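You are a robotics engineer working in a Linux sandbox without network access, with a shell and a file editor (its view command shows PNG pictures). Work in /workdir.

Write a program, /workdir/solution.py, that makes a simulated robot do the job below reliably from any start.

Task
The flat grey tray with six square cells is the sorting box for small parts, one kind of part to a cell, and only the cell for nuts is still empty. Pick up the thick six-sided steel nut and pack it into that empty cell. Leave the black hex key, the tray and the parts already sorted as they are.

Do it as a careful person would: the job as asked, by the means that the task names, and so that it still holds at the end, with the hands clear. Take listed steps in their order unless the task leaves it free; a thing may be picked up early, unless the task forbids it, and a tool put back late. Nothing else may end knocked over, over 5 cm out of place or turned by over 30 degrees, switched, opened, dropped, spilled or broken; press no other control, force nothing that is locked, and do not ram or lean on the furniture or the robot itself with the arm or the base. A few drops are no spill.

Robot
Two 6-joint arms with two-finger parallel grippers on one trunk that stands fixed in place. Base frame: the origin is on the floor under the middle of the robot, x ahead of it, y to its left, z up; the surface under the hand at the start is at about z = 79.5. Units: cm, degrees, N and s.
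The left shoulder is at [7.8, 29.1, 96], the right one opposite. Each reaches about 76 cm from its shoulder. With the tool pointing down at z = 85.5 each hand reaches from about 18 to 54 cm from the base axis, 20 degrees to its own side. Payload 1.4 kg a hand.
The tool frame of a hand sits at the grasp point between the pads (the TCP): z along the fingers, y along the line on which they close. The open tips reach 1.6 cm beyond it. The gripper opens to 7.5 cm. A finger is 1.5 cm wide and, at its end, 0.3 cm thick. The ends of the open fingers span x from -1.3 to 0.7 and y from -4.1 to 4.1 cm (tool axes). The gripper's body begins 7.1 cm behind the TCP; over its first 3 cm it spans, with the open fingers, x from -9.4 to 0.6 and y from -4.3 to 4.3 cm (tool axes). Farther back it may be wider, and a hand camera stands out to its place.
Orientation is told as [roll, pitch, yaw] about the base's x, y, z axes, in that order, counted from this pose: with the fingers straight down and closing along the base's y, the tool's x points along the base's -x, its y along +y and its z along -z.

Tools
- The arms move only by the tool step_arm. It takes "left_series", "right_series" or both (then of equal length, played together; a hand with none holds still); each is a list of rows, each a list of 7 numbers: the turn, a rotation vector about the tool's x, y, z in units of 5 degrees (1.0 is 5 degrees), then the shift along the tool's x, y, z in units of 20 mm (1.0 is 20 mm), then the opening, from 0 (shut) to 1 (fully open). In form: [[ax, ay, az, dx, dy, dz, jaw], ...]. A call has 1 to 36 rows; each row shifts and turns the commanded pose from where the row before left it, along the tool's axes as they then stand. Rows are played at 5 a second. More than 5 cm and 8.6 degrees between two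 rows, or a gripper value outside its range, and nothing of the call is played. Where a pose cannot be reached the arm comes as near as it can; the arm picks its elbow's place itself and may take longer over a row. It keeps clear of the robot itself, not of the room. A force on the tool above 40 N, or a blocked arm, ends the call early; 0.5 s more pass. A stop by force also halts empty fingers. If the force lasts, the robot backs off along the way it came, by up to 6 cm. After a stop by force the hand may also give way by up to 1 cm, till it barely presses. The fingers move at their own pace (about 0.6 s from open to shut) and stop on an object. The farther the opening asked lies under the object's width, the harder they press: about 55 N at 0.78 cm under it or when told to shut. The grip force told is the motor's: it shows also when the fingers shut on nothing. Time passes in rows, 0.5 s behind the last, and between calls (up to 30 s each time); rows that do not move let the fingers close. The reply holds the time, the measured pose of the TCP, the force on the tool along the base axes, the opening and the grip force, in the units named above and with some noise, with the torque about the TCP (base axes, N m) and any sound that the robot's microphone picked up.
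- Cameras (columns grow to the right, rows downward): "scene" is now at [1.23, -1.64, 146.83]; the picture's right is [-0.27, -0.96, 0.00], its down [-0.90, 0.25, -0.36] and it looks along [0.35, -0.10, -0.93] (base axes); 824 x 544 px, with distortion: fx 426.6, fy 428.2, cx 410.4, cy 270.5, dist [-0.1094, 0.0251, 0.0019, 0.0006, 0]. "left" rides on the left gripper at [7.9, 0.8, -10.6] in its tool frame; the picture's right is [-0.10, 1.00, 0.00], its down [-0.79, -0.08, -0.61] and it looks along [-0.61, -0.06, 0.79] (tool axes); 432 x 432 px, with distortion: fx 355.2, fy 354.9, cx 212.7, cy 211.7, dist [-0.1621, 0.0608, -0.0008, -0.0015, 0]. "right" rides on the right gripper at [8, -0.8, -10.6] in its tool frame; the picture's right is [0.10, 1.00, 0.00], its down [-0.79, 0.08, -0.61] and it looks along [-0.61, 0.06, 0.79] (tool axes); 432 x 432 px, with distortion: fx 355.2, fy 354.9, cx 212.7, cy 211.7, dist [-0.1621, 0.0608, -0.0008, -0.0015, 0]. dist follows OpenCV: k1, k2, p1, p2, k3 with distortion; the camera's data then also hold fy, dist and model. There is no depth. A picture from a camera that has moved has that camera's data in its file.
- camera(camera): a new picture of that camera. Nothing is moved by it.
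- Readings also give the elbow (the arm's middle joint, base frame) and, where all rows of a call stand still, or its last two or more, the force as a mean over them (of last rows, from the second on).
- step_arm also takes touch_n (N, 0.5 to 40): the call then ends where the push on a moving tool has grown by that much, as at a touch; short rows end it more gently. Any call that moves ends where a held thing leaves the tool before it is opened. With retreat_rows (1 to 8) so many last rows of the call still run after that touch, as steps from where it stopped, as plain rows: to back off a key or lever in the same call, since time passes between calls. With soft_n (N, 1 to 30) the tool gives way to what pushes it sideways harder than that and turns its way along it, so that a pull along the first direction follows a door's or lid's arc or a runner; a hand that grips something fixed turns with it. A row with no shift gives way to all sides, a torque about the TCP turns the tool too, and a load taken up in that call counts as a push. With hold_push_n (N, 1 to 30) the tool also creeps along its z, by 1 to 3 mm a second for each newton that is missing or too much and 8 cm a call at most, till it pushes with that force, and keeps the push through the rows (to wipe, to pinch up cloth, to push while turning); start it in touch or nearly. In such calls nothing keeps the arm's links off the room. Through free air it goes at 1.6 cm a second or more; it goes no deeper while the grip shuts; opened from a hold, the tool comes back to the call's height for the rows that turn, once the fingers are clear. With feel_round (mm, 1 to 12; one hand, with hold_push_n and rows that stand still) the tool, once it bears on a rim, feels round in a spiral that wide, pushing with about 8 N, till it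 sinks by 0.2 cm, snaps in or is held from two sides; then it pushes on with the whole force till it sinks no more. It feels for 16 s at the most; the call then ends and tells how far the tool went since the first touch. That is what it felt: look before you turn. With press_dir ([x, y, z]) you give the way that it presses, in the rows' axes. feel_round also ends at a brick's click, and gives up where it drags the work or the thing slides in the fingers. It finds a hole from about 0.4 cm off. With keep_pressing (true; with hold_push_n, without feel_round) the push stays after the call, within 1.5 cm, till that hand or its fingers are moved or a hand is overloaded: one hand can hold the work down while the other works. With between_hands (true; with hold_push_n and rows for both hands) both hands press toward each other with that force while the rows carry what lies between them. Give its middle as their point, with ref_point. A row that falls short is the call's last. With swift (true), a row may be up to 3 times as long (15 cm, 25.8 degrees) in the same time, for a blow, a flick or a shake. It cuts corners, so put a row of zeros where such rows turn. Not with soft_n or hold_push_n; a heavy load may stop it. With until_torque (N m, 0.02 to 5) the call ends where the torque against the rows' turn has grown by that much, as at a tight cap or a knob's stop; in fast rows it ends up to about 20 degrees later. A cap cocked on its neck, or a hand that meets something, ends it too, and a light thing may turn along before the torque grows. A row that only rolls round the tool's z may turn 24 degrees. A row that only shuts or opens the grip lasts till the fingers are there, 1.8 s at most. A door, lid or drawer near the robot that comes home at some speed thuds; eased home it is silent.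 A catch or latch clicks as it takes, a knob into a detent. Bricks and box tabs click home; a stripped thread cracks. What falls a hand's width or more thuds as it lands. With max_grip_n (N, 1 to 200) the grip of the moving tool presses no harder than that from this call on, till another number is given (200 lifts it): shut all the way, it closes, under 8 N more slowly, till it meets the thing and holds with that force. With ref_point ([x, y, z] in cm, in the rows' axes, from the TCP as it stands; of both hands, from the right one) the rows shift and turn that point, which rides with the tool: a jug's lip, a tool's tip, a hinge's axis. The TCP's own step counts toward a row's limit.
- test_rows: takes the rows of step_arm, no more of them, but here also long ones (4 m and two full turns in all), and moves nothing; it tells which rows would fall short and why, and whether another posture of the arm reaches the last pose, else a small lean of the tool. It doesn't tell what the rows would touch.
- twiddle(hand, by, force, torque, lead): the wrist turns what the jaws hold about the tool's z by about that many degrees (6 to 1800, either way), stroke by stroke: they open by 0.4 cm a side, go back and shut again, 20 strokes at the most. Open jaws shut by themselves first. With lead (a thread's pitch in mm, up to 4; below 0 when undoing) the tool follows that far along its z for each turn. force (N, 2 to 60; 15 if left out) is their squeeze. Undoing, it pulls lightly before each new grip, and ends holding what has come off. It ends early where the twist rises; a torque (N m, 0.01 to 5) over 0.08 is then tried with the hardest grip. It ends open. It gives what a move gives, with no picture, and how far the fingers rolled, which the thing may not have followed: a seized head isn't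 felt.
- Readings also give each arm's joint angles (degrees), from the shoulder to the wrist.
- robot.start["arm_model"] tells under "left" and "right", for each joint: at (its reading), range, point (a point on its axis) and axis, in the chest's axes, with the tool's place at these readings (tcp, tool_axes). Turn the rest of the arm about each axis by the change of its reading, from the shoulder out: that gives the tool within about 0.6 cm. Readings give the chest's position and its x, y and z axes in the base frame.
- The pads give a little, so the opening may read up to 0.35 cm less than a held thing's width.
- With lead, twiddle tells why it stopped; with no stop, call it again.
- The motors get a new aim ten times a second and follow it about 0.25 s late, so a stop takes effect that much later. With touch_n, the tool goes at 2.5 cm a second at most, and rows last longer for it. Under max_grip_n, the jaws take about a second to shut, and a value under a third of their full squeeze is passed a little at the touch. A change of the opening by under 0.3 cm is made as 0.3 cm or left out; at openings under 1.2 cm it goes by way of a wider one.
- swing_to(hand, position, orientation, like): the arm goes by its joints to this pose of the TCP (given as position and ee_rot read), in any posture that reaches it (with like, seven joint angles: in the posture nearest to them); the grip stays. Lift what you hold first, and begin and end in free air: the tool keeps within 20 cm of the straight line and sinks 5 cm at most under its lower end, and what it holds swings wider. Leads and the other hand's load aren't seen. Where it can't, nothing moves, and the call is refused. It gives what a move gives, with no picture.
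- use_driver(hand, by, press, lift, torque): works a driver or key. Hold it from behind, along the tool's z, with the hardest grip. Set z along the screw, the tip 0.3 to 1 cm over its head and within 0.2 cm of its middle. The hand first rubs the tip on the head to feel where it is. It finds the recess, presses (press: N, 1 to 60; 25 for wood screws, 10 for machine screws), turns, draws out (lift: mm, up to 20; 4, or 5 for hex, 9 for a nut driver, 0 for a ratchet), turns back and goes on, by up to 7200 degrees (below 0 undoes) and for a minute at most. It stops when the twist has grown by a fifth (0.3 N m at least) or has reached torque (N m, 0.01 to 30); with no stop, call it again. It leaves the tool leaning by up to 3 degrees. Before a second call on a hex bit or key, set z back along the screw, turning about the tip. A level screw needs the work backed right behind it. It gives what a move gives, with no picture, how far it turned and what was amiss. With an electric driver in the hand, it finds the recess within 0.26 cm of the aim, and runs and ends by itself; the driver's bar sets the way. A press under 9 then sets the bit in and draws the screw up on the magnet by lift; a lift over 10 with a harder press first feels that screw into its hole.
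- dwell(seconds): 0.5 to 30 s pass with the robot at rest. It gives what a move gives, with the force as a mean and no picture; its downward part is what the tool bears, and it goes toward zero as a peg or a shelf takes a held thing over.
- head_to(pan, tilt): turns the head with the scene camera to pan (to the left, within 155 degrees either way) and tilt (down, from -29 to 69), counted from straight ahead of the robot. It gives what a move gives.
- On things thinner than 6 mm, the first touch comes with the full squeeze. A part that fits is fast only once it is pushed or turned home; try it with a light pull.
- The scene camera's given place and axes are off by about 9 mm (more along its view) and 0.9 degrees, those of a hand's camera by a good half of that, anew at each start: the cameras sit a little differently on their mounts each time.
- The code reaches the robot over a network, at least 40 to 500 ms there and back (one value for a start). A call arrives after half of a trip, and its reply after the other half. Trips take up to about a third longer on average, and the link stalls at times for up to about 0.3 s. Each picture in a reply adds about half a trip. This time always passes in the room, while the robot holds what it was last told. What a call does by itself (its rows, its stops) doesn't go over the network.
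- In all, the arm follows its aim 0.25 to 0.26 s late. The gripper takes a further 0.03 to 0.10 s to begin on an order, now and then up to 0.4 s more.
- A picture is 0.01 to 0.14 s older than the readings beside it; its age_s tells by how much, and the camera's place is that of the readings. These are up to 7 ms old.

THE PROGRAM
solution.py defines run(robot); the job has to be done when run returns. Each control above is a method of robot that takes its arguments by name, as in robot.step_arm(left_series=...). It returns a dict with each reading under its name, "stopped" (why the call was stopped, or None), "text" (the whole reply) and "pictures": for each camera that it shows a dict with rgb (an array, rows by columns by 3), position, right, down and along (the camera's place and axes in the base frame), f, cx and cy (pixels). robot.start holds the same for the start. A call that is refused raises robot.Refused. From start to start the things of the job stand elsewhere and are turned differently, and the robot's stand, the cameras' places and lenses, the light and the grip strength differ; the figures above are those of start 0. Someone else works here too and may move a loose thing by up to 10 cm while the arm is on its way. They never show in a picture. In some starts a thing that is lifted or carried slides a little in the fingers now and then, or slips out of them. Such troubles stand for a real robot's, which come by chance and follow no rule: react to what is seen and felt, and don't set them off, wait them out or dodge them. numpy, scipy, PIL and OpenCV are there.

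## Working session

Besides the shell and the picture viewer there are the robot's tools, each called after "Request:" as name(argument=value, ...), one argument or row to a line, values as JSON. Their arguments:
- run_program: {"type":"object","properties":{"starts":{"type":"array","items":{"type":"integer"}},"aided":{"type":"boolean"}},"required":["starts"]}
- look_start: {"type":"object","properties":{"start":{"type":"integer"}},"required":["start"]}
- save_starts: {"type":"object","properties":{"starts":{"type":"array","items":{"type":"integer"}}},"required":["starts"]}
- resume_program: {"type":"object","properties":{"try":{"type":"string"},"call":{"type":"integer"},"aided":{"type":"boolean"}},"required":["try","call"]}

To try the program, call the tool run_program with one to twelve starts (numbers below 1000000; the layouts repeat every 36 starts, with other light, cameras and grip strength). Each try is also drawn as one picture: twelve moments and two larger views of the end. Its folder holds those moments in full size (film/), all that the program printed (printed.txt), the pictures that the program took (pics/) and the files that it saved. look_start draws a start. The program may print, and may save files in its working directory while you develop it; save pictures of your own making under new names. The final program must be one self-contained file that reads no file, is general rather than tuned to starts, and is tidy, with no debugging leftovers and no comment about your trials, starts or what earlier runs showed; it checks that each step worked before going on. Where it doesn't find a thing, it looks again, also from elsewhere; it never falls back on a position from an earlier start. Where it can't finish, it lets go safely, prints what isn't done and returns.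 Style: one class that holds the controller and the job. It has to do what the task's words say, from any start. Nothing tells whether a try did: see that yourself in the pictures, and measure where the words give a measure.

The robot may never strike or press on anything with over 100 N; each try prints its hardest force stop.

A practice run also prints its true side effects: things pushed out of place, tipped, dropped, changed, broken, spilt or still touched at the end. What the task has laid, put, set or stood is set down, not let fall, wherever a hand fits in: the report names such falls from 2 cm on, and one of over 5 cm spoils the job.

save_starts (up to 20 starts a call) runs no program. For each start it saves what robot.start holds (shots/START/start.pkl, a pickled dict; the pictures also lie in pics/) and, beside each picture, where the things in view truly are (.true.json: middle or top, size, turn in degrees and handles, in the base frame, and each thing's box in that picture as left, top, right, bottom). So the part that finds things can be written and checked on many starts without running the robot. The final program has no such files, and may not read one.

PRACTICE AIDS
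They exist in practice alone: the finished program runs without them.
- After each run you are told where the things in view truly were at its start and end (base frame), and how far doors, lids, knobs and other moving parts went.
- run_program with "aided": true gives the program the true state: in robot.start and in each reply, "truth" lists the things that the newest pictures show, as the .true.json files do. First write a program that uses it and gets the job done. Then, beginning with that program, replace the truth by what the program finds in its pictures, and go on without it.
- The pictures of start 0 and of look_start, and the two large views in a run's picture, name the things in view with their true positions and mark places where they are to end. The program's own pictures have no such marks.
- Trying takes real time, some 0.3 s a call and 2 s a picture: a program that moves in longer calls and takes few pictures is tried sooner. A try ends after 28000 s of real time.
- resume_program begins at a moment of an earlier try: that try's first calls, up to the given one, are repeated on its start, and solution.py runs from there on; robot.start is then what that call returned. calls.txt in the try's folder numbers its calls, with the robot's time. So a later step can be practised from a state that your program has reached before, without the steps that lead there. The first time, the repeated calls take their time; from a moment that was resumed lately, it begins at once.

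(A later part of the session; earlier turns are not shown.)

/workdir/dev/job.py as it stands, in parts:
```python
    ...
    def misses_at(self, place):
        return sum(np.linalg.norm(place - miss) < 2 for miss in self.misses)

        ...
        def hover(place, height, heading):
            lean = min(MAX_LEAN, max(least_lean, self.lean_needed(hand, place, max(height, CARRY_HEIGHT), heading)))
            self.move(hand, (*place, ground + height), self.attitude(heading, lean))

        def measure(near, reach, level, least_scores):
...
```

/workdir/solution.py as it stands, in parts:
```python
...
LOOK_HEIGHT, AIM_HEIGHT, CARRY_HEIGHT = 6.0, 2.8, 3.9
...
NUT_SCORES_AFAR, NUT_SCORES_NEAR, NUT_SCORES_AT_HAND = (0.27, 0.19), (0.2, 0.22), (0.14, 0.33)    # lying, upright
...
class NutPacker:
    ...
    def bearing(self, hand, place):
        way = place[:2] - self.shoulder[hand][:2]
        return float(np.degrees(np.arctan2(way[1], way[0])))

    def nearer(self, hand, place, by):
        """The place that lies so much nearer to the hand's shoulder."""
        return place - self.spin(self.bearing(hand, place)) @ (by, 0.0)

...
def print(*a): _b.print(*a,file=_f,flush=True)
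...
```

```bash
cd /workdir/dev; ls; cat build.sh; cat head.py ctrl.py
```

```text
base.py
build.sh
calls.py
cam.py
cellpics.pkl
core.py
ctrl.py
faults.py
faults2.py
fing.py
head.py
job.py
kin.py
mkds.py
mont.py
proxy.py
rp.py
s1.py
s10.py
s11.py
s12.py
s13.py
s2.py
s3.py
s4.py
s5.py
s6.py
s7.py
s8.py
s9.py
summ.py
t1.py
t10.py
t11.py
t12.py
t13.py
t14.py
t15.py
t16.py
t2.py
t3.py
t4.py
t5.py
t6.py
t7.py
t8.py
t9.py
vis.py
vision.py
#!/bin/bash
cd /workdir/dev
core(){ cat head.py; printf '\n\nclass NutPacker:\n    """The arm controller, the sight and the job."""\n\n'; cat ctrl.py vision.py job.py; }
if [ "$1" = final ]; then core | grep -v '# DEV$' > ../solution.py; else core > core.py; cat core.py proxy.py $2 > ../solution.py; fi
python3 -c "import ast;ast.parse(open('/workdir/solution.py').read())"
"""Pack the loose steel nut into the empty cell of the six-cell sorting tray.

The head camera finds the tray, its empty cell and the nut. The hand camera then
measures nut and cell against the fingertips that it sees in the same picture, and
heights are found by touch. Lengths are in cm, angles in degrees and forces in N, in the base frame.
"""
import cv2
import numpy as np
from scipy import ndimage
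from scipy.spatial.transform import Rotation

# The work. Tray coordinates run along its short side, then along its long side.
BENCH_Z = 79.5
NUT_WIDTH, NUT_HEIGHT = 1.6, 0.8
NUT_RADIUS, NUT_BORE, NUT_CHAMFER = 0.96, 0.42, 0.09
TRAY_HALF = (10.0, 14.5)
TRAY_HEIGHT, TRAY_FLOOR, CELL_HALF = 1.07, 0.4, 4.32
CELLS = np.array([(a, b) for a in (-4.75, 4.75) for b in (-9.3, 0.0, 9.3)])

# The robot. Points are in tool axes, from the TCP.
SIDES = {"left": 1, "right": -1}
TOOL_DOWN = np.diag([-1.0, 1.0, -1.0])
PINCH = np.array([0.1, 0.0, 1.3])       # where the middle of the nut is held
TIP = np.array([0.65, 0.0, 1.6])        # the edge of the fingertips that touches first
WRIST = np.array([-4.36, 0.0, -24.0])
ARM_LENGTH = 50.1                       # shoulder to wrist, with the elbow still well bent
SHOULDER_OFFSET, FULL_OPENING = 2.0, 7.5

# The way of working.
MIN_LEAN, EASY_LEAN, MAX_LEAN = 8, 30, 42
PICK_OPENING, RELEASE_OPENING = 3.8, 2.9
LOOK_HEIGHT, AIM_HEIGHT, CARRY_HEIGHT = 6.0, 2.8, 3.9
HEAD_VIEWS = [(0, 52), (20, 56), (-20, 56), (0, 64)]
TOUCH_FORCE, ATTEMPTS = 20.0, 9

# The least scores at which a fit is believed.
TRAY_SCORE, SPOT_SCORE, SURE_SPOT_SCORE = 0.23, 0.06, 0.31
PACKED_SCORE, STRAY_SCORE = 0.11, 0.13
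NUT_SCORES_AFAR, NUT_SCORES_NEAR, NUT_SCORES_AT_HAND = (0.27, 0.19), (0.2, 0.22), (0.14, 0.33)    # lying, upright
FINGER_SCORE, CELL_SCORE = 0.35, 0.21

# The most that an empty cell's floor may vary in a picture.
BARE_FROM_HEAD, BARE_FROM_HAND = 0.2, 0.35
    def __init__(self, robot):
        self.robot = robot
        self.reading = robot.start
        self.random = np.random.default_rng(0)
        chest = np.array(robot.start["chest position"], float)
        chest_axes = np.array(robot.start["chest axes"], float)
        self.shoulder = {}
        for hand in SIDES:
            joints = robot.start["arm_model"][hand]["point"]
            self.shoulder[hand] = chest + np.array([*joints[0][:2], joints[1][2]]) @ chest_axes
        self.command = {hand: self.pose(hand) for hand in SIDES}
        self.opening = {hand: self.width(hand) for hand in SIDES}
        self.mount_error = {}       # per hand: how far the fingertips appear off, in tool axes
        self.tray = None            # its middle and yaw, as the head camera saw them last
        self.cell = None            # the nut's cell, in tray coordinates
        self.first_plan = None      # plan view of the tray and the bench before anything was touched
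        self.overview = None        # the newest head camera picture that shows the tray
        self.spots = []             # the nut-like spots in that picture
        self.misses = []            # places that proved not to be the nut's
        self.source = None          # where the nut was last gripped
        self.sag = 0.0              # how much higher the hand read there than it truly was
        self.span = NUT_WIDTH       # how wide the nut is in that grip
        self.reach_margin = 10      # lean kept in reserve when a hand is chosen

    # ------------------------------------------------------------------ arms

    def pose(self, hand):
        """The measured pinch point and tool axes."""
        axes = Rotation.from_euler("xyz", self.reading[f"{hand}_ee_rot"], degrees=True).as_matrix() @ TOOL_DOWN
        return np.array(self.reading[f"{hand}_position"], float) + axes @ PINCH, axes

    def width(self, hand):
        return float(self.reading[f"{hand}_width"])

    def holds_nut(self, hand):
        return self.opening[hand] == 0 and -0.4 < self.width(hand) - self.span < 0.45

    @staticmethod
    def attitude(heading, lean):
        """Tool axes with the fingers leaning out along the heading and closing across it."""
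        return Rotation.from_euler("ZY", [heading, -lean], degrees=True).as_matrix() @ TOOL_DOWN

    def bearing(self, hand, place):
        way = place[:2] - self.shoulder[hand][:2]
        return float(np.degrees(np.arctan2(way[1], way[0])))

    def nearer(self, hand, place, by):
        """The place that lies so much nearer to the hand's shoulder."""
        return place - self.spin(self.bearing(hand, place)) @ (by, 0.0)

    def overreach(self, hand, point, axes):
        """How far out a pose lies beyond the arm's reach, as a horizontal vector."""
        wrist = point + axes @ (WRIST - PINCH) - self.shoulder[hand]
        reach = SHOULDER_OFFSET + np.sqrt(max(ARM_LENGTH ** 2 - wrist[2] ** 2, 0))
        return np.append(wrist[:2] * max(1 - reach / np.linalg.norm(wrist[:2]), 0), 0)

    def lean_needed(self, hand, place, height, heading=None):
        """The least lean of the tool at which the hand reaches this high over a place."""
        heading = self.bearing(hand, place) if heading is None else heading
        for lean in range(MIN_LEAN, 75):
            if not self.overreach(hand, (*place, BENCH_Z + height), self.attitude(heading, lean)).any():
                return lean
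        return 75

    def rows_to(self, hand, point, axes, count):
        """Rows for step_arm that take the pinch point along a straight line."""
        start, start_axes = self.command[hand]
        turn = Rotation.from_matrix(start_axes.T @ axes).as_rotvec() / count
        step_axes = Rotation.from_rotvec(turn).as_matrix()
        rows, now = [], start_axes
        for _ in range(count):
            shift = now.T @ (point - start) / count + PINCH - step_axes @ PINCH
            rows.append([*(np.degrees(turn) / 5).tolist(), *(shift / 2).tolist(), self.jaw(hand)])
            now = now @ step_axes
        return rows

    def jaw(self, hand):
        return min(1.0, self.opening[hand] / FULL_OPENING)

    def move_hands(self, goals, pace=3.0, rest=1):
        """Move hands to goals (pinch point, axes) at pace cm a row, then let them come to rest."""
        goals = {hand: (np.array(point, float), axes) for hand, (point, axes) in goals.items()}
        count = 1
        for hand, (point, axes) in goals.items():
            start, start_axes = self.command[hand]
            angle = np.degrees(Rotation.from_matrix(start_axes.T @ axes).magnitude())
            count = max(count, int(np.ceil(max(np.linalg.norm(point - start) / pace, angle / (2 * pace)))))
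        rows = {f"{hand}_series": self.rows_to(hand, *goal, count) + [[0.0] * 6 + [self.jaw(hand)]] * rest
                for hand, goal in goals.items()}
        for first in range(0, count + rest, 36):
            self.reading = self.robot.step_arm(**{name: series[first:first + 36] for name, series in rows.items()})
            if self.reading["stopped"]:
                self.command.update({hand: self.pose(hand) for hand in goals})
                raise RuntimeError(f"a move was {self.reading['stopped']}")
        self.command.update(goals)

    def move(self, hand, point, axes=None, pace=3.0):
        """Move one hand through free air, as near to a point as it reaches, and check it and its load."""
        axes = self.command[hand][1] if axes is None else axes
        point = point - self.overreach(hand, point, axes)
        loaded = self.holds_nut(hand)
        self.move_hands({hand: (point, axes)}, pace)
        if loaded and not self.holds_nut(hand):
            raise RuntimeError("the nut slipped out of the fingers")
        if np.linalg.norm(self.pose(hand)[0] - point) > 3.0:
            raise RuntimeError("the hand did not get to its place")

    def raise_hand(self, hand, height):
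        point = self.command[hand][0]
        self.move(hand, (*point[:2], max(point[2], BENCH_Z + height)), pace=1.5)

    def grip(self, hand, opening):
        self.opening[hand] = opening
        self.move_hands({hand: self.command[hand]}, rest=3)

    def touch_down(self, hand, place, ground):
        """Lower the hand over a place till it rests lightly. Gives the fingertips' height.

        Joint friction swamps a light force, so a touch mostly shows as the soft arm
        ceasing to follow its command.
        """
        axes = self.command[hand][1]
        aim, z = self.command[hand][0][:2].copy(), min(self.command[hand][0][2], ground + 2.0)
        heights = [self.pose(hand)[0][2]]
        loaded = self.holds_nut(hand)
        while z > ground - 4.0:
            if len(heights) == 1 or heights[-2] - heights[-1] > 0.15:
                aim += 0.6 * np.clip(place - self.pose(hand)[0][:2], -0.6, 0.6)
            z -= 0.45
            self.move_hands({hand: ((*aim, z), axes)}, pace=0.8)
            if loaded and not self.holds_nut(hand):
                raise RuntimeError("the nut slipped out of the fingers")
            heights.append(self.pose(hand)[0][2])
            lag = heights[-1] - z
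            stalled = len(heights) > 2 and (lag > 2.4 or (lag > 1.45 and heights[-3] - heights[-1] < 0.2))
            if stalled or self.reading[f"{hand}_wrist_force"][2] > TOUCH_FORCE:
                self.move_hands({hand: ((*aim, heights[-1] - min(1.0, 0.7 * lag)), axes)})
                point, axes = self.pose(hand)
                return float((point + axes @ (TIP - PINCH))[2])
        raise RuntimeError("the fingers met no surface")

    def park(self):
        """Take both hands up and aside, clear of the work and of the head camera's view."""
        for hand in SIDES:
            if self.command[hand][0][2] < BENCH_Z + LOOK_HEIGHT - 1:
                self.raise_hand(hand, LOOK_HEIGHT)
        self.opening = dict.fromkeys(SIDES, FULL_OPENING)
        self.move_hands({hand: ((22.0, 36.0 * side, BENCH_Z + 21), TOOL_DOWN) for hand, side in SIDES.items()})
```

```bash
cd /workdir/dev; cat vision.py
```

```text
    # ------------------------------------------------------------------ camera geometry

    @staticmethod
    def spin(degrees):
        """Matrix of a turn in the horizontal plane."""
        c, s = np.cos(np.radians(degrees)), np.sin(np.radians(degrees))
        return np.array([[c, -s], [s, c]])

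    @staticmethod
    def project(view, points):
        """Pixel columns and rows of points; far outside the picture if not in view."""
        axes = np.array([view["right"], view["down"], view["along"]], np.float32)
        local = (points - view["position"]).astype(np.float32) @ axes.T
        depth = np.maximum(local[..., 2], 1e-3)
        x, y = np.clip(local[..., 0] / depth, -3, 3), np.clip(local[..., 1] / depth, -3, 3)
        k1, k2, p1, p2, k3 = (float(k) for k in view.get("dist", [0] * 5))
        r = np.minimum(x * x + y * y, 2.0)
        gain = 1 + r * (k1 + r * (k2 + r * k3))
        u = x * gain + 2 * p1 * x * y + p2 * (r + 2 * x * x)
        v = y * gain + 2 * p2 * x * y + p1 * (r + 2 * y * y)
        return view["f"] * u + view["cx"], view.get("fy", view["f"]) * v + view["cy"]

    def plan_view(self, view, centre, half, step, z, yaw=0.0):
        """The plane at height z as seen from above: log colour, and each pixel's place."""
        ticks = [np.arange(-round(h / step), round(h / step) + 1) * step for h in half]
        places = np.stack(np.meshgrid(*ticks, indexing="ij"), -1) @ self.spin(yaw).T + centre
        u, v = self.project(view, np.dstack([places, np.full(places.shape[:2], z)]))
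        image = cv2.remap(view["rgb"], u.astype(np.float32), v.astype(np.float32), cv2.INTER_CUBIC)
        return np.log(image.astype(np.float32) + 8), places

    # ------------------------------------------------------------------ head camera

    def find_tray(self, view, centre=(58.0, 0.0), half=(42.0, 56.0)):
        """Match the grid of walls, all of which must show. Gives the score, the middle and the yaw."""
        def match(middle, reach, step, yaws):
            image, places = self.plan_view(view, middle, reach, step, BENCH_Z + TRAY_HEIGHT)
            grey = image.mean(2)
            size = 2 * round(1.1 / step) + 1
            lines = np.minimum(ndimage.grey_closing(grey, size) - grey, 0.22)
            near_line = ndimage.maximum_filter(np.clip(lines / 0.07 - 1, 0, 1), 2 * round(0.45 / step) + 1)
            ticks = np.arange(-round(19 / step), round(19 / step) + 1) * step
            grid = np.stack(np.meshgrid(ticks, ticks, indexing="ij"), -1)
            best = (-1.0, None, None)
            for yaw in yaws:
                local = grid @ self.spin(yaw)
                outside = (np.abs(local) - TRAY_HALF).max(-1)
                in_cell = (CELL_HALF - np.abs(local[..., None, :] - CELLS).max(-1)).max(-1)
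                walls = np.clip(0.5 - np.maximum(outside, in_cell) / step, 0, 1)
                used = (outside < 1.5) & (in_cell < 1.5)
                kernel = ((walls - walls[used].mean()) * used).astype(np.float32)
                mean_of = (used / used.sum()).astype(np.float32)
                spread = cv2.filter2D(lines ** 2, -1, mean_of) - cv2.filter2D(lines, -1, mean_of) ** 2
                score = cv2.filter2D(lines, -1, kernel) / np.sqrt(
                    np.maximum(spread, 1e-3) * used.sum() * (kernel ** 2).sum())
                score *= cv2.filter2D(near_line, -1, (walls / walls.sum()).astype(np.float32)) ** 4
                rim = round(15 / step)
                score, inner = score[rim:-rim, rim:-rim], places[rim:-rim, rim:-rim]
                at = np.unravel_index(score.argmax(), score.shape)
                if score[at] > best[0]:
                    best = (float(score[at]), inner[at], float(yaw))
            return best

        _, middle, yaw = match(centre, half, 0.4, np.arange(-90, 90, 3))
        return match(middle, (20.0, 20.0), 0.2, yaw + np.arange(-2, 2.1, 0.5))

    def floor_fill(self, view, middle, half, z, yaw):
        """How much a patch of a cell's floor differs from a bare floor."""
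        image, _ = self.plan_view(view, middle, half, 0.15, z + 0.3, yaw)
        image = cv2.GaussianBlur(image, (0, 0), 1.0)
        return float(np.percentile(np.abs(image - np.median(image, (0, 1))).max(2), 97))

    def find_small_parts(self, view, centre=(50.0, 0.0), half=(27.0, 44.0)):
        """Nut-sized spots of high contrast on an even ground: (score, place)."""
        step = 0.15
        image, places = self.plan_view(view, centre, half, step, BENCH_Z + NUT_HEIGHT * 0.7)
        grey = cv2.GaussianBlur(image.mean(2), (0, 0), 0.7)
        ticks = np.arange(-20, 21) * step
        offset = ticks[:, None] + 1j * ticks[None, :]
        radius = np.abs(offset)

        def mean_over(values, mask):
            return cv2.filter2D(values, -1, (mask / mask.sum()).astype(np.float32))

        def spread_over(values, mask):
            return np.sqrt(np.maximum(mean_over(values ** 2, mask) - mean_over(values, mask) ** 2, 0))

        grey -= grey.mean()
        body = (radius > 0.45) & (radius < 0.8)
        gleam = mean_over(grey, body) - 0.5 * (
            mean_over(grey, radius < 0.3) + mean_over(grey, (radius > 1.05) & (radius < 1.4)))
        contrast = spread_over(grey, radius < 1.0)
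        sectors = [(radius > 1.6) & (radius < 2.3) & (np.abs(np.angle(offset / 1j ** (k / 2))) < np.pi / 4)
                   for k in range(8)]
        clutter = np.sort([spread_over(grey, sector) for sector in sectors], 0)
        ground = mean_over(grey, (radius > 1.6) & (radius < 2.3))
        dark = np.maximum(ground - mean_over(grey, radius < 1.0) - 0.1, 0)
        off_bench = np.maximum(np.abs(ground - np.median(grey)) - 0.25, 0)
        score = contrast + gleam - 2 * clutter[4] - 0.5 * clutter[7] - 2 * dark - off_bench
        peaks = (score == ndimage.maximum_filter(score, 15)) & (score > SPOT_SCORE)
        peaks &= (np.abs(places - centre) < np.subtract(half, 3)).all(2)
        return list(zip(score[peaks].tolist(), places[peaks]))

    # ------------------------------------------------------------------ hand camera

    @staticmethod
    def edge_field(view):
        """Edge direction as a doubled angle (two channels), its length levelling off at 1."""
        grey = cv2.GaussianBlur(np.log(view["rgb"].mean(2, dtype=np.float32) + 8), (0, 0), 0.8)
        slope = cv2.Sobel(grey, cv2.CV_32F, 1, 0) + 1j * cv2.Sobel(grey, cv2.CV_32F, 0, 1)
        size = np.abs(slope) + 1e-6
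        knee = max(0.3, 6 * float(np.median(size)))
        field = -(slope / size) ** 2 * size / (size + knee)
        return np.dstack([field.real, field.imag]).astype(np.float32)

    def edge_scores(self, view, field, model, guesses):
        """How well the model's edges lie on the picture's, for each row of parameters.

        A negative weight marks a point where no edge may be.
        """
        scores = []
        for part in np.array_split(guesses, len(guesses) // 2000 + 1):
            points, tangents, weights = model(part)
            u, v = self.project(view, points)
            du, dv = self.project(view, points + 0.05 * tangents)
            du, dv = du - u, dv - v
            seen = cv2.remap(field, u.astype(np.float32), v.astype(np.float32), cv2.INTER_LINEAR)
            along = (seen[..., 0] * (du * du - dv * dv) + seen[..., 1] * 2 * du * dv) / (du * du + dv * dv + 1e-9)
            along = np.where(weights < 0, np.maximum(along, 0), along)
            scores.append((along * weights).sum(1) / np.maximum(weights, 0).sum(-1))
        return np.concatenate(scores)

    def fit_edges(self, view, model, ranges, scatter, doubt, blur, seeds, heed=1.0):
        """Fit an edge model: a grid search over ranges, then shrinking random searches.

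        scatter is the first size of the random search, doubt the cost of each parameter's
        square and heed a mask of the pixels that count. Gives the score and the parameters.
        """
        sharp = self.edge_field(view) * heed
        fields = [cv2.GaussianBlur(sharp, (0, 0), blur), cv2.GaussianBlur(sharp, (0, 0), blur / 2), sharp]
        grid = np.stack(np.meshgrid(*ranges, indexing="ij"), -1).reshape(-1, len(ranges))
        rough = self.edge_scores(view, fields[0], model, grid) - grid ** 2 @ doubt
        found = []
        for _ in range(seeds):
            best, size = grid[rough.argmax()], np.array(scatter, float)
            rough[np.abs((grid - best) / (2.5 * size)).max(1) < 1] = -np.inf
            for field in [fields[0]] * 2 + [fields[1]] * 4 + [fields[2]] * 4:
                guesses = best + size * self.random.standard_normal((40 * len(size), len(size)))
                scores = self.edge_scores(view, field, model, guesses) - guesses ** 2 @ doubt
                elite = guesses[np.argsort(-scores)[:4 * len(size)]]
                best, size = elite.mean(0), 0.4 * size + 0.7 * elite.std(0)
            found.append((float(scores.max()), best))
        return max(found, key=lambda f: f[0])

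    @staticmethod
    def sample_edges(edges, count):
        """Points along straight edges, and the edges' directions there."""
        edges = np.array(edges, float)
        spans = edges[:, 1] - edges[:, 0]
        points = edges[:, None, 0] + (np.arange(count)[:, None] + 0.5) / count * spans[:, None]
        return points.reshape(-1, 3), np.repeat(spans / np.linalg.norm(spans, axis=1)[:, None], count, 0)

    def fit_fingers(self, view, tcp, axes, opening):
        """How far the fingertips appear from where they belong, in tool axes."""
        outline = np.array([(-2.0, 0, -0.35), (-1.3, 0, 0.55), (-0.4, 0, 1.6), (0.65, 0, 1.6),
                            (0.66, 0.25, 1.6), (0.68, 0.47, 0.55), (0.7, 0.7, -0.5)]) + (0, opening / 2, 0)
        edges = [pair for side in (outline, outline * (1, -1, 1)) for pair in zip(side, side[1:])]
        points, tangents = self.sample_edges(edges, 4)
        points, tangents = tcp + points @ axes.T, tangents @ axes.T
        camera_axes = np.array([view["right"], view["down"], view["along"]])

        def model(shifts):
            return points + (shifts @ camera_axes)[:, None], tangents, np.ones(len(points))

        across = np.arange(-1.3, 1.31, 0.1)
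        score, shift = self.fit_edges(view, model, (across, across, np.arange(-1.2, 1.21, 0.3)),
                                      (0.08, 0.08, 0.25), (0.01, 0.01, 0.01), 1.5, seeds=2)
        return score, shift @ camera_axes @ axes

    def fit_nut(self, view, near, reach, ground, upright):
        """Fit a hexagon nut that lies on the ground, or stands upright on one of its flats.

        Edges that run on beyond the nut count against it. Gives the score, its middle and a corner's yaw.
        """
        steps = np.arange(19)
        ring = np.c_[np.cos(np.radians(20 * steps)), np.sin(np.radians(20 * steps))]
        bore = np.c_[NUT_BORE * ring, np.full(19, NUT_HEIGHT / 2)]
        hexagon = np.c_[[np.interp(steps, steps[::3], NUT_RADIUS * c[::3]) for c in ring.T]].T
        flats = hexagon[:18:3] + hexagon[3::3]
        top = np.c_[hexagon, NUT_HEIGHT / 2 - NUT_CHAMFER * (steps % 3 == 0)]
        foot = top * (1, 1, -1)
        parts = [self.sample_edges(list(zip(starts, ends)), count) for starts, ends, count in (
            (top, top[1:], 2), (bore, bore[1:], 1), (foot, foot[1:], 1), (foot[:18:3], top[::3], 3))]
        points, tangents = (np.vstack(column) for column in zip(*parts))
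        points = np.vstack([points, points[::3] + 1.9 * tangents[::3], points[::3] - 1.9 * tangents[::3]])
        tangents = np.vstack([tangents, tangents[::3], tangents[::3]])
        middle = np.array([*near, ground + (NUT_WIDTH if upright else NUT_HEIGHT) / 2])
        sight = (view["position"] - middle) / np.linalg.norm(view["position"] - middle)
        stance = Rotation.from_euler("x", 90 * upright, degrees=True)

        def model(guesses):
            turn = (Rotation.from_euler("z", guesses[:, 3:], degrees=True) * stance).as_matrix()
            eye = sight @ turn
            slant, facing = np.linalg.norm(eye[:, :2], axis=1, keepdims=True), eye[:, :2] @ flats.T > 0
            face_on = np.clip(2 * eye[:, 2:], 0, 1)
            creases = np.where(facing != np.roll(facing, 1, 1), 1, facing * (1 - face_on))
            weights = np.hstack([np.repeat(np.maximum(face_on, facing), 6, 1), np.repeat(face_on, 18, 1),
                                 np.repeat(0.7 * slant * facing, 3, 1), np.repeat(slant * creases, 3, 1)])
            weights = np.hstack([weights, np.tile(-1.2 * weights[:, ::3], 2)])
            shifts = guesses[:, 2:3] * sight
            shifts[:, :2] += guesses[:, :2]
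            turn = turn.transpose(0, 2, 1)
            return middle + shifts[:, None] + points @ turn, tangents @ turn, weights

        across, yaws, heed = np.arange(-reach, reach + 0.01, 0.12), np.arange(-30, 30, 15), 1.0
        if upright:     # edge-on it has the outline of the key's end, so nothing black is heeded
            yaws = np.degrees(np.arctan2(sight[1], sight[0])) + np.arange(0, 181, 15)
            grey = ndimage.uniform_filter(view["rgb"].mean(2), 3)
            heed = ndimage.minimum_filter(grey, 9)[..., None] > 0.3 * np.percentile(grey, 80)
        score, best = self.fit_edges(view, model, (across, across, [0.0], yaws),
                                     (0.08, 0.08, 0.5, 8.0), (0, 0, 0.01, 0), 1.2, seeds=5, heed=heed)
        by_size = 1 / (1 + 4 * sight[2] ** 2)   # the flatter the view, the more its size tells its distance
        return score, middle[:2] + best[:2] + by_size * best[2] * sight[:2], float(best[3])

    def fit_cell(self, view, pivot, tray, yaw, cell):
        """Fit the walls in and round a cell, allowing for a tilt of the hand about the pivot.

        Gives the score and the middle of the cell's floor.
        """
        eye = (view["position"][:2] - tray) @ self.spin(yaw)
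        edges = []
        for middle, half, outward in [(c, (CELL_HALF, CELL_HALF), -1) for c in CELLS] + [((0, 0), TRAY_HALF, 1)]:
            for normal in np.array([(1, 0), (0, 1), (-1, 0), (0, -1)]):
                ends = [middle + (normal + sign * normal[::-1]) * half for sign in (-1, 1)]
                heights = [TRAY_HEIGHT]
                if outward * normal @ (eye - ends[0]) > 0:
                    heights.append(0.0 if outward > 0 else TRAY_FLOOR)
                stops = np.linspace(*ends, 4 if outward > 0 else 2)
                edges += [((*a, z), (*b, z)) for z in heights for a, b in zip(stops, stops[1:])]
        points, tangents = self.sample_edges(edges, 7)
        turn = Rotation.from_euler("z", yaw, degrees=True).as_matrix()
        origin = np.array([*tray, BENCH_Z]) - pivot
        close = np.abs(points[:, :2] - cell).max(1) < 10
        points, tangents = points[close] @ turn.T + origin, tangents[close] @ turn.T
        floor = turn @ (*cell, TRAY_FLOOR) + origin
        sight = view["position"] - pivot - floor
        ways = np.array([(1, 0, 0), (0, 1, 0), sight / sight[2]])

        def model(guesses):
            tilt = Rotation.from_rotvec(guesses[:, 3:], degrees=True).as_matrix().transpose(0, 2, 1)
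            return pivot + (guesses[:, :3] @ ways)[:, None] + points @ tilt, tangents @ tilt, np.ones(len(points))

        across, tilts = np.arange(-4.4, 4.5, 0.4), [-4.0, 0.0, 4.0]
        score, best = self.fit_edges(view, model, (across, across, [0.0, 0.7, 1.4], tilts, tilts, tilts),
                                     (0.3, 0.3, 0.35, 2.0, 2.0, 2.0), (0, 0, 0.002, 1e-4, 1e-4, 1e-4), 3.0, seeds=5)
        return score, pivot + best[:3] @ ways + Rotation.from_rotvec(best[3:], degrees=True).apply(floor)
```

```bash
cd /workdir/dev; cat job.py
```

```text
    def hand_view(self, hand):
        """A picture from the hand camera, its place corrected by where the fingertips show."""
        view = dict(self.robot.camera(camera=hand)["pictures"][hand])
        point, axes = self.pose(hand)
        if self.opening[hand] > 0:
            score, error = self.fit_fingers(view, point - axes @ PINCH, axes, self.width(hand))
            if score > FINGER_SCORE:
                self.mount_error.setdefault(hand, []).append(error)
        view["position"] = view["position"] - axes @ np.median(self.mount_error.get(hand, [np.zeros(3)]), 0)
        return view

    def clutter_at_fingers(self, view, nut, heading):
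        """The share of the ground under the open fingers that is not bare."""
        image, places = self.plan_view(view, nut, (3.2, 3.2), 0.1, BENCH_Z + NUT_HEIGHT / 2, heading)
        grey = cv2.GaussianBlur(image.mean(2), (0, 0), 1.0)
        along, across = np.abs((places - nut) @ self.spin(heading)).transpose(2, 0, 1)
        ground = np.median(grey[(np.hypot(along, across) > 1.3) & (np.hypot(along, across) < 2.4)])
        under = (along < 1.1) & (across > 1.4) & (across < PICK_OPENING / 2 + 1.0)
        return float(np.clip((np.abs(grey[under] - ground) - 0.15) / 0.15, 0, 1).mean())

    # ------------------------------------------------------------------ the survey

    def in_base(self, local):
        middle, yaw = self.tray
        return middle + self.spin(yaw) @ local

    def in_tray(self, place):
        middle, yaw = self.tray
        return (place - middle) @ self.spin(yaw)

    def on_tray(self, places, margin=0.0):
        return (np.abs(self.in_tray(places)) < np.add(TRAY_HALF, margin)).all(-1)

    def in_cell(self, places):
        return np.abs(self.in_tray(places) - self.cell).max(-1) < CELL_HALF - 0.4

    def misses_at(self, place):
        return sum(np.linalg.norm(place - miss) < 2 for miss in self.misses)

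    def head_views(self):
        """Head camera pictures that show the tray, from one direction after another."""
        for pan, tilt in HEAD_VIEWS:
            self.reading = self.robot.head_to(pan=pan, tilt=tilt)
            view = self.robot.camera(camera="scene")["pictures"]["scene"]
            score, middle, yaw = self.find_tray(view)
            if score < TRAY_SCORE:
                continue
            if self.tray:
                yaw += 180 * round((self.tray[1] - yaw) / 180)
            if self.cell is None or np.linalg.norm(middle - self.tray[0]) > 0.5 or abs(yaw - self.tray[1]) > 2.5:
                self.tray = middle, yaw
            if self.cell is None:
                fills = [self.floor_fill(view, self.in_base(cell), (2.4, 2.8), BENCH_Z + TRAY_FLOOR, yaw)
                         for cell in CELLS]
                if sum(fill < BARE_FROM_HEAD for fill in fills) != 1:
                    continue
                self.cell = CELLS[np.argmin(fills)]
                self.first_plan = self.work_plan(view)[0]
            self.overview = view
            yield view

    def work_plan(self, view):
        """Plan view of the tray and the bench round it: log brightness, and each pixel's place."""
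        middle, yaw = self.tray
        image, places = self.plan_view(view, middle, np.add(TRAY_HALF, 20), 0.15, BENCH_Z + TRAY_FLOOR + 0.6, yaw)
        return cv2.GaussianBlur(image.mean(2) - image[self.on_tray(places, 2)].mean(), (0, 0), 1.0), places

    def changes(self, view):
        """Nut-sized things that have turned up in and round the tray since the first look: (score, place)."""
        now, places = self.work_plan(view)
        before = self.first_plan
        match = cv2.matchTemplate(now[120:-120, 120:-120], before[130:-130, 130:-130], cv2.TM_CCOEFF_NORMED)
        shift = 10 - np.array(np.unravel_index(match.argmax(), match.shape))
        now, places = np.roll(now, shift, (0, 1)), np.roll(places, shift, (0, 1))
        in_tray = np.maximum(now - ndimage.maximum_filter(before, 3), ndimage.minimum_filter(before, 3) - now)
        on_bench = ndimage.minimum_filter(before, 5) - now
        change = np.where(self.on_tray(places, 0.3), in_tray, on_bench)
        change = cv2.GaussianBlur(np.maximum(change, 0), (0, 0), 3.7)
        peaks = (change == ndimage.maximum_filter(change, 15)) & (change > 0.05) & (change < 0.55)
        return [(float(change[i, j]), places[i, j]) for i, j in np.argwhere(peaks & self.on_tray(places, 16))
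                if np.median(now[i - 12:i + 13, j - 12:j + 13]) > -0.3]

    def survey(self):
        """Look from the head for the tray, its empty cell and the nut. Gives the nut's likeliest place."""
        spots = []
        for view in self.head_views():
            found = [(score, place) for score, place in self.find_small_parts(view) if not self.on_tray(place)]
            self.spots = [place for _, place in found]
            print("spots", [(round(a, 2), b) for a, b in sorted(found, key=lambda f: -f[0])[:3]])  # DEV
            if self.source is not None:
                changes = self.changes(view)
                print("changes", *[f"{a:.2f} {b}" for a, b in sorted(changes, key=lambda f: -f[0])[:3]])  # DEV
                for score, place in changes:
                    if score > PACKED_SCORE and self.in_cell(place):
                        return place
                found += [(2 * score, place) for score, place in changes if score > STRAY_SCORE]
            spots += [(score * 0.6 ** self.misses_at(place), place)
                      for score, place in found if place[0] < self.tray[0][0] + TRAY_HALF[0]]
            if any(score > SURE_SPOT_SCORE for score, _ in spots):
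                break
        if not spots:
            raise RuntimeError("the tray's empty cell was not found" if self.cell is None else "the nut was not found")
        return max(spots, key=lambda spot: spot[0])[1]

    # ------------------------------------------------------------------ picking

    @staticmethod
    def grip_turns(corner, upright):
        """The least turn at which the pads fit a nut with a corner at this angle, then the next either way."""
        period = 90 if upright else 60
        least = (corner + period / 2) % period - period / 2
        return least, least - period, least + period

    def choose_heading(self, hand, nut, corner, upright, view):
        """The heading at which the pads fit the nut, with room for the fingers and an easy reach."""
        def cost(off):
            lean = self.lean_needed(hand, nut, AIM_HEIGHT, bearing + off)
            strain = max(0, lean - EASY_LEAN) / 5 + 99 * (lean > MAX_LEAN or abs(off) > 62)
            return abs(off) / 30 + strain + 12 * self.clutter_at_fingers(view, nut, bearing + off)

        bearing = self.bearing(hand, nut)
        least, *others = self.grip_turns(corner - bearing, upright)
        return bearing + min((np.clip(least, -30, 30), *others), key=cost)

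    def pick(self, hand, spot, least_lean):
        """Grip the nut across its flats, or as it stands if a fall has left it upright, and lift it."""
        def hover(place, height, heading):
            lean = min(MAX_LEAN, max(least_lean, self.lean_needed(hand, place, max(height, CARRY_HEIGHT), heading)))
            self.move(hand, (*place, ground + height), self.attitude(heading, lean))

        def measure(near, reach, level, least_scores):
            view = self.hand_view(hand)
            fits = [(*self.fit_nut(view, near, reach, level, upright), upright) for upright in stances]
            print("nut", *[f"{f[0]:.2f} {f[1]} {f[2]:.0f} {f[3]}" for f in sorted(fits, key=lambda f: -f[0])])  # DEV
            fits = [fit for fit in fits if fit[0] > least_scores[fit[3]]]
            if not fits:
                self.misses.append(spot)
                raise RuntimeError("no nut lies where it was expected")
            return *max(fits, key=lambda fit: fit[0])[1:], view

        ground = BENCH_Z + TRAY_FLOOR * self.on_tray(spot)
        stances = [False] if self.source is None else [False, True]
        aside = (0, 20, -20)[self.misses_at(spot) % 3]
        hover(self.nearer(hand, spot, 2.5), LOOK_HEIGHT, self.bearing(hand, spot) + aside)
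        nut, corner, upright, view = measure(spot, 5.0, ground, NUT_SCORES_AFAR)
        if self.lean_needed(hand, nut, AIM_HEIGHT) > MAX_LEAN:
            self.reach_margin += 6
            raise RuntimeError("the nut lies out of the hand's reach")
        self.opening[hand] = PICK_OPENING
        for _ in range(2):
            heading = self.choose_heading(hand, nut, corner, upright, view)
            hover(nut, AIM_HEIGHT, heading)
            nut, corner, upright, view = measure(nut, 2.5, ground, NUT_SCORES_NEAR)
            if abs(self.grip_turns(corner - heading, upright)[0]) < 12:
                break
        stances = [upright]
        for _ in range(4):
            self.move(hand, (*nut, ground + 2.0 + 0.8 * upright), pace=1.5)
            touch = self.touch_down(hand, nut, ground)
            nut, corner, _, _ = measure(nut, 1.8, touch, NUT_SCORES_AT_HAND)
            along, across = (nut - self.pose(hand)[0][:2]) @ self.spin(heading)
            print("touch", round(touch, 2), round(along, 2), round(across, 2))  # DEV
            if abs(along) < 0.35 and abs(across) < 0.7:
                break
            self.raise_hand(hand, touch - BENCH_Z + 2.4 + 0.8 * upright)
        else:
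            raise RuntimeError("the fingers could not be set on either side of the nut")
        self.source, self.sag = nut, np.clip(touch - ground, -0.6, 0.6)
        self.span = NUT_HEIGHT if upright and abs((corner - heading + 90) % 180 - 90) < 55 else NUT_WIDTH
        self.grip(hand, 0)
        if not self.holds_nut(hand):
            raise RuntimeError("the fingers did not close on the nut alone")
        self.misses += 2 * [place for place in self.spots if np.linalg.norm(place - spot) > 2.5]
        self.raise_hand(hand, ground - BENCH_Z + self.sag + CARRY_HEIGHT)

    # ------------------------------------------------------------------ placing

    def carry(self, hand, place, lean=MIN_LEAN):
        """Take the nut low over the bench to a place."""
        lean = min(MAX_LEAN, max(lean, self.lean_needed(hand, place, CARRY_HEIGHT)))
        axes = self.attitude(self.bearing(hand, place), lean)
        self.move(hand, (*place, BENCH_Z + self.sag + CARRY_HEIGHT), axes, pace=1.5)

    def drop_point(self, hand, cell):
        """Where to set the nut: just short of the cell's middle, the more so if that is far to reach."""
        strain = self.lean_needed(hand, cell, CARRY_HEIGHT) - EASY_LEAN
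        return self.nearer(hand, cell, np.clip(0.5 + 0.15 * strain, 0.5, 1.8))

    def doorstep(self):
        """The spot on the bench just outside the tray from which the cell is entered."""
        return self.in_base((np.sign(self.cell[0]) * (TRAY_HALF[0] + 2.5), self.cell[1]))

    def hover_over_cell(self, hand, lean, sure):
        """Bring the nut over the cell, by the hand camera. Gives the drop point and the floor's
        height, or None if no cell shows or, unless sure of the tray's place, the cell is not bare."""
        self.carry(hand, self.doorstep(), lean)
        cell, yaw = self.in_base(self.cell), self.tray[1]
        for look in range(4):
            self.carry(hand, self.drop_point(hand, cell), lean)
            view = self.hand_view(hand)
            score, floor = self.fit_cell(view, self.pose(hand)[0], cell - self.spin(yaw) @ self.cell, yaw, self.cell)
            print("cell", round(score, 2), floor, "from", cell)  # DEV
            if score < CELL_SCORE:
                return None
            if look and np.linalg.norm(floor[:2] - cell) < 1.0:
                fill = self.floor_fill(view, self.nearer(hand, floor[:2], 0.8), (1.6, 1.6), floor[2], yaw)
                print("fill", round(fill, 2))  # DEV
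                return (self.drop_point(hand, floor[:2]), floor[2]) if sure or fill < BARE_FROM_HAND else None
            cell = floor[:2]
        return None

    def place(self, hand):
        """Set the nut down in its cell. If that does not show, stand aside and look from the head."""
        lean = min(EASY_LEAN, np.degrees(np.arccos(-self.command[hand][1][2, 2])))
        sure = False
        for _ in range(3):
            found = self.hover_over_cell(hand, lean, sure)
            if found:
                self.set_down(hand, *found)
                return
            doorstep, before = self.doorstep(), self.tray[0]
            self.carry(hand, doorstep, lean)
            self.carry(hand, np.array([doorstep[0], 30.0 * SIDES[hand]]), lean)
            sure = next(self.head_views(), None) is not None and np.linalg.norm(self.tray[0] - before) < 1.0
        raise RuntimeError("the empty cell could not be made out from close by")

    def set_down(self, hand, place, ground):
        """Lower the nut till it rests, let go and lift the fingers off it."""
        self.move(hand, (*place, self.command[hand][0][2]), pace=1.5)
        touch = self.touch_down(hand, place, ground)
        print("set", round(touch - ground, 2), self.pose(hand)[0])  # DEV
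        self.grip(hand, RELEASE_OPENING)
        if self.width(hand) < 2.3:
            raise RuntimeError("the fingers did not open")
        self.raise_hand(hand, LOOK_HEIGHT)

    def put_midway(self, hand):
        """Set the nut on the barest spot before the tray that both hands reach."""
        image, places = self.plan_view(self.overview, (40.0, 0.0), (18.0, 14.0), 0.5, BENCH_Z)
        bench, _ = self.plan_view(self.overview, self.doorstep(), (1.5, 8.0), 0.5, BENCH_Z, self.tray[1])
        clutter = ndimage.maximum_filter(np.abs(image - np.median(bench, (0, 1))).max(2), 19, mode="constant", cval=9)
        span = np.max([np.linalg.norm(places - shoulder[:2], axis=2) for shoulder in self.shoulder.values()], 0)
        cost = clutter + 0.1 * np.maximum(span - 55, 0) + 9 * self.on_tray(places, 4.0)
        spot = places[np.unravel_index(cost.argmin(), cost.shape)]
        print("midway", spot, cost.min())  # DEV
        self.carry(hand, spot)
        self.set_down(hand, spot, BENCH_Z)

    # ------------------------------------------------------------------ the job

    def fetch(self, spot):
        """Take the nut to its cell or, if no one hand reaches both, to where the other hand can take it."""
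        cell = self.in_base(self.cell)
        at_nut = {hand: self.lean_needed(hand, spot, CARRY_HEIGHT) + self.reach_margin for hand in SIDES}
        at_cell = {hand: self.lean_needed(hand, self.drop_point(hand, cell), CARRY_HEIGHT) for hand in SIDES}
        placers = [hand for hand in SIDES if at_cell[hand] <= max(MAX_LEAN - 4, min(at_cell.values()))]
        placer = min(placers, key=lambda hand: max(at_nut[hand], at_cell[hand]))
        picker = placer if at_nut[placer] <= MAX_LEAN else min(SIDES, key=at_nut.get)
        print("fetch", at_nut, at_cell, picker, placer)  # DEV
        if picker == placer:
            self.pick(picker, spot, at_cell[placer] - 20)
            self.place(placer)
        else:
            self.pick(picker, spot, MIN_LEAN)
            self.put_midway(picker)

    def let_go(self):
        """After a setback: put a held nut back where it came from, and open shut fingers."""
        for hand in SIDES:
            if self.holds_nut(hand) and self.source is not None:
                try:
                    self.raise_hand(hand, self.sag + CARRY_HEIGHT)
                    self.carry(hand, self.source)
                    self.set_down(hand, self.source, BENCH_Z)
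                except RuntimeError as error:
                    print(f"Setback: {error}.")
            if self.opening[hand] == 0:
                self.grip(hand, RELEASE_OPENING)

    def run(self):
        """Look with the hands clear and move the nut, till it is seen in its cell."""
        trouble = "it was not seen there"
        for attempts_left in range(ATTEMPTS, -1, -1):
            try:
                self.let_go()
                self.park()
                spot = self.survey()
                print("survey", spot, self.tray, self.cell)  # DEV
                if self.in_cell(spot):
                    print("Done: the nut lies in the tray's empty cell.")
                    return
                if attempts_left:
                    self.fetch(spot)
            except (RuntimeError, self.robot.Refused) as error:
                trouble = str(error)
                print(f"Setback: {trouble}.")
        print(f"Not done: the nut is not packed into its cell, as {trouble}.")


def run(robot):
    NutPacker(robot).run()
```

```bash
cd /workdir/dev; cp -r /workdir/dev /tmp/dev_backup3 2>/dev/null; python3 - <<'E'
s=open('job.py').read()
old="""        aside = (0, 20, -20)[self.misses_at(spot) % 3]
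        hover(self.nearer(hand, spot, 2.5), LOOK_HEIGHT, self.bearing(hand, spot) + aside)
        nut, corner, upright, view = measure(spot, 5.0, ground, NUT_SCORES_AFAR)
"""
new="""        retry = self.misses_at(spot) % 3
        hover(self.nearer(hand, spot, 2.5), LOOK_HEIGHT, self.bearing(hand, spot) + (0, 20, -20)[retry])
        nut, corner, upright, view = measure(spot, 5.0 + 1.25 * retry, ground, NUT_SCORES_AFAR)
"""
assert old in s
open('job.py','w').write(s.replace(old,new))
E
./build.sh final; cd ..; wc -l solution.py; awk 'length>120' solution.py; grep -n "print\|DEV\|open(\|pickle\|truth" solution.py; python3 -m pyflakes solution.py 2>&1 | head; python3 - <<'E'
import re,ast
src=open('/workdir/solution.py').read()
t=ast.parse(src)
names=[]
for n in t.body:
    if isinstance(n,ast.Assign):
        for x in ast.walk(n.targets[0]):
            if isinstance(x,ast.Name): names.append(x.id)
for n in ast.walk(t):
    if isinstance(n,ast.FunctionDef): names.append(n.name)
for n in names:
    c=len(re.findall(r'\b'+n+r'\b',src))
    if c<2: print('unused',n)
E
```

```text
744 solution.py
720:                    print(f"Setback: {error}.")
733:                    print("Done: the nut lies in the tray's empty cell.")
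739:                print(f"Setback: {trouble}.")
740:        print(f"Not done: the nut is not packed into its cell, as {trouble}.")
python3.13: No module named pyflakes
unused __init__
```

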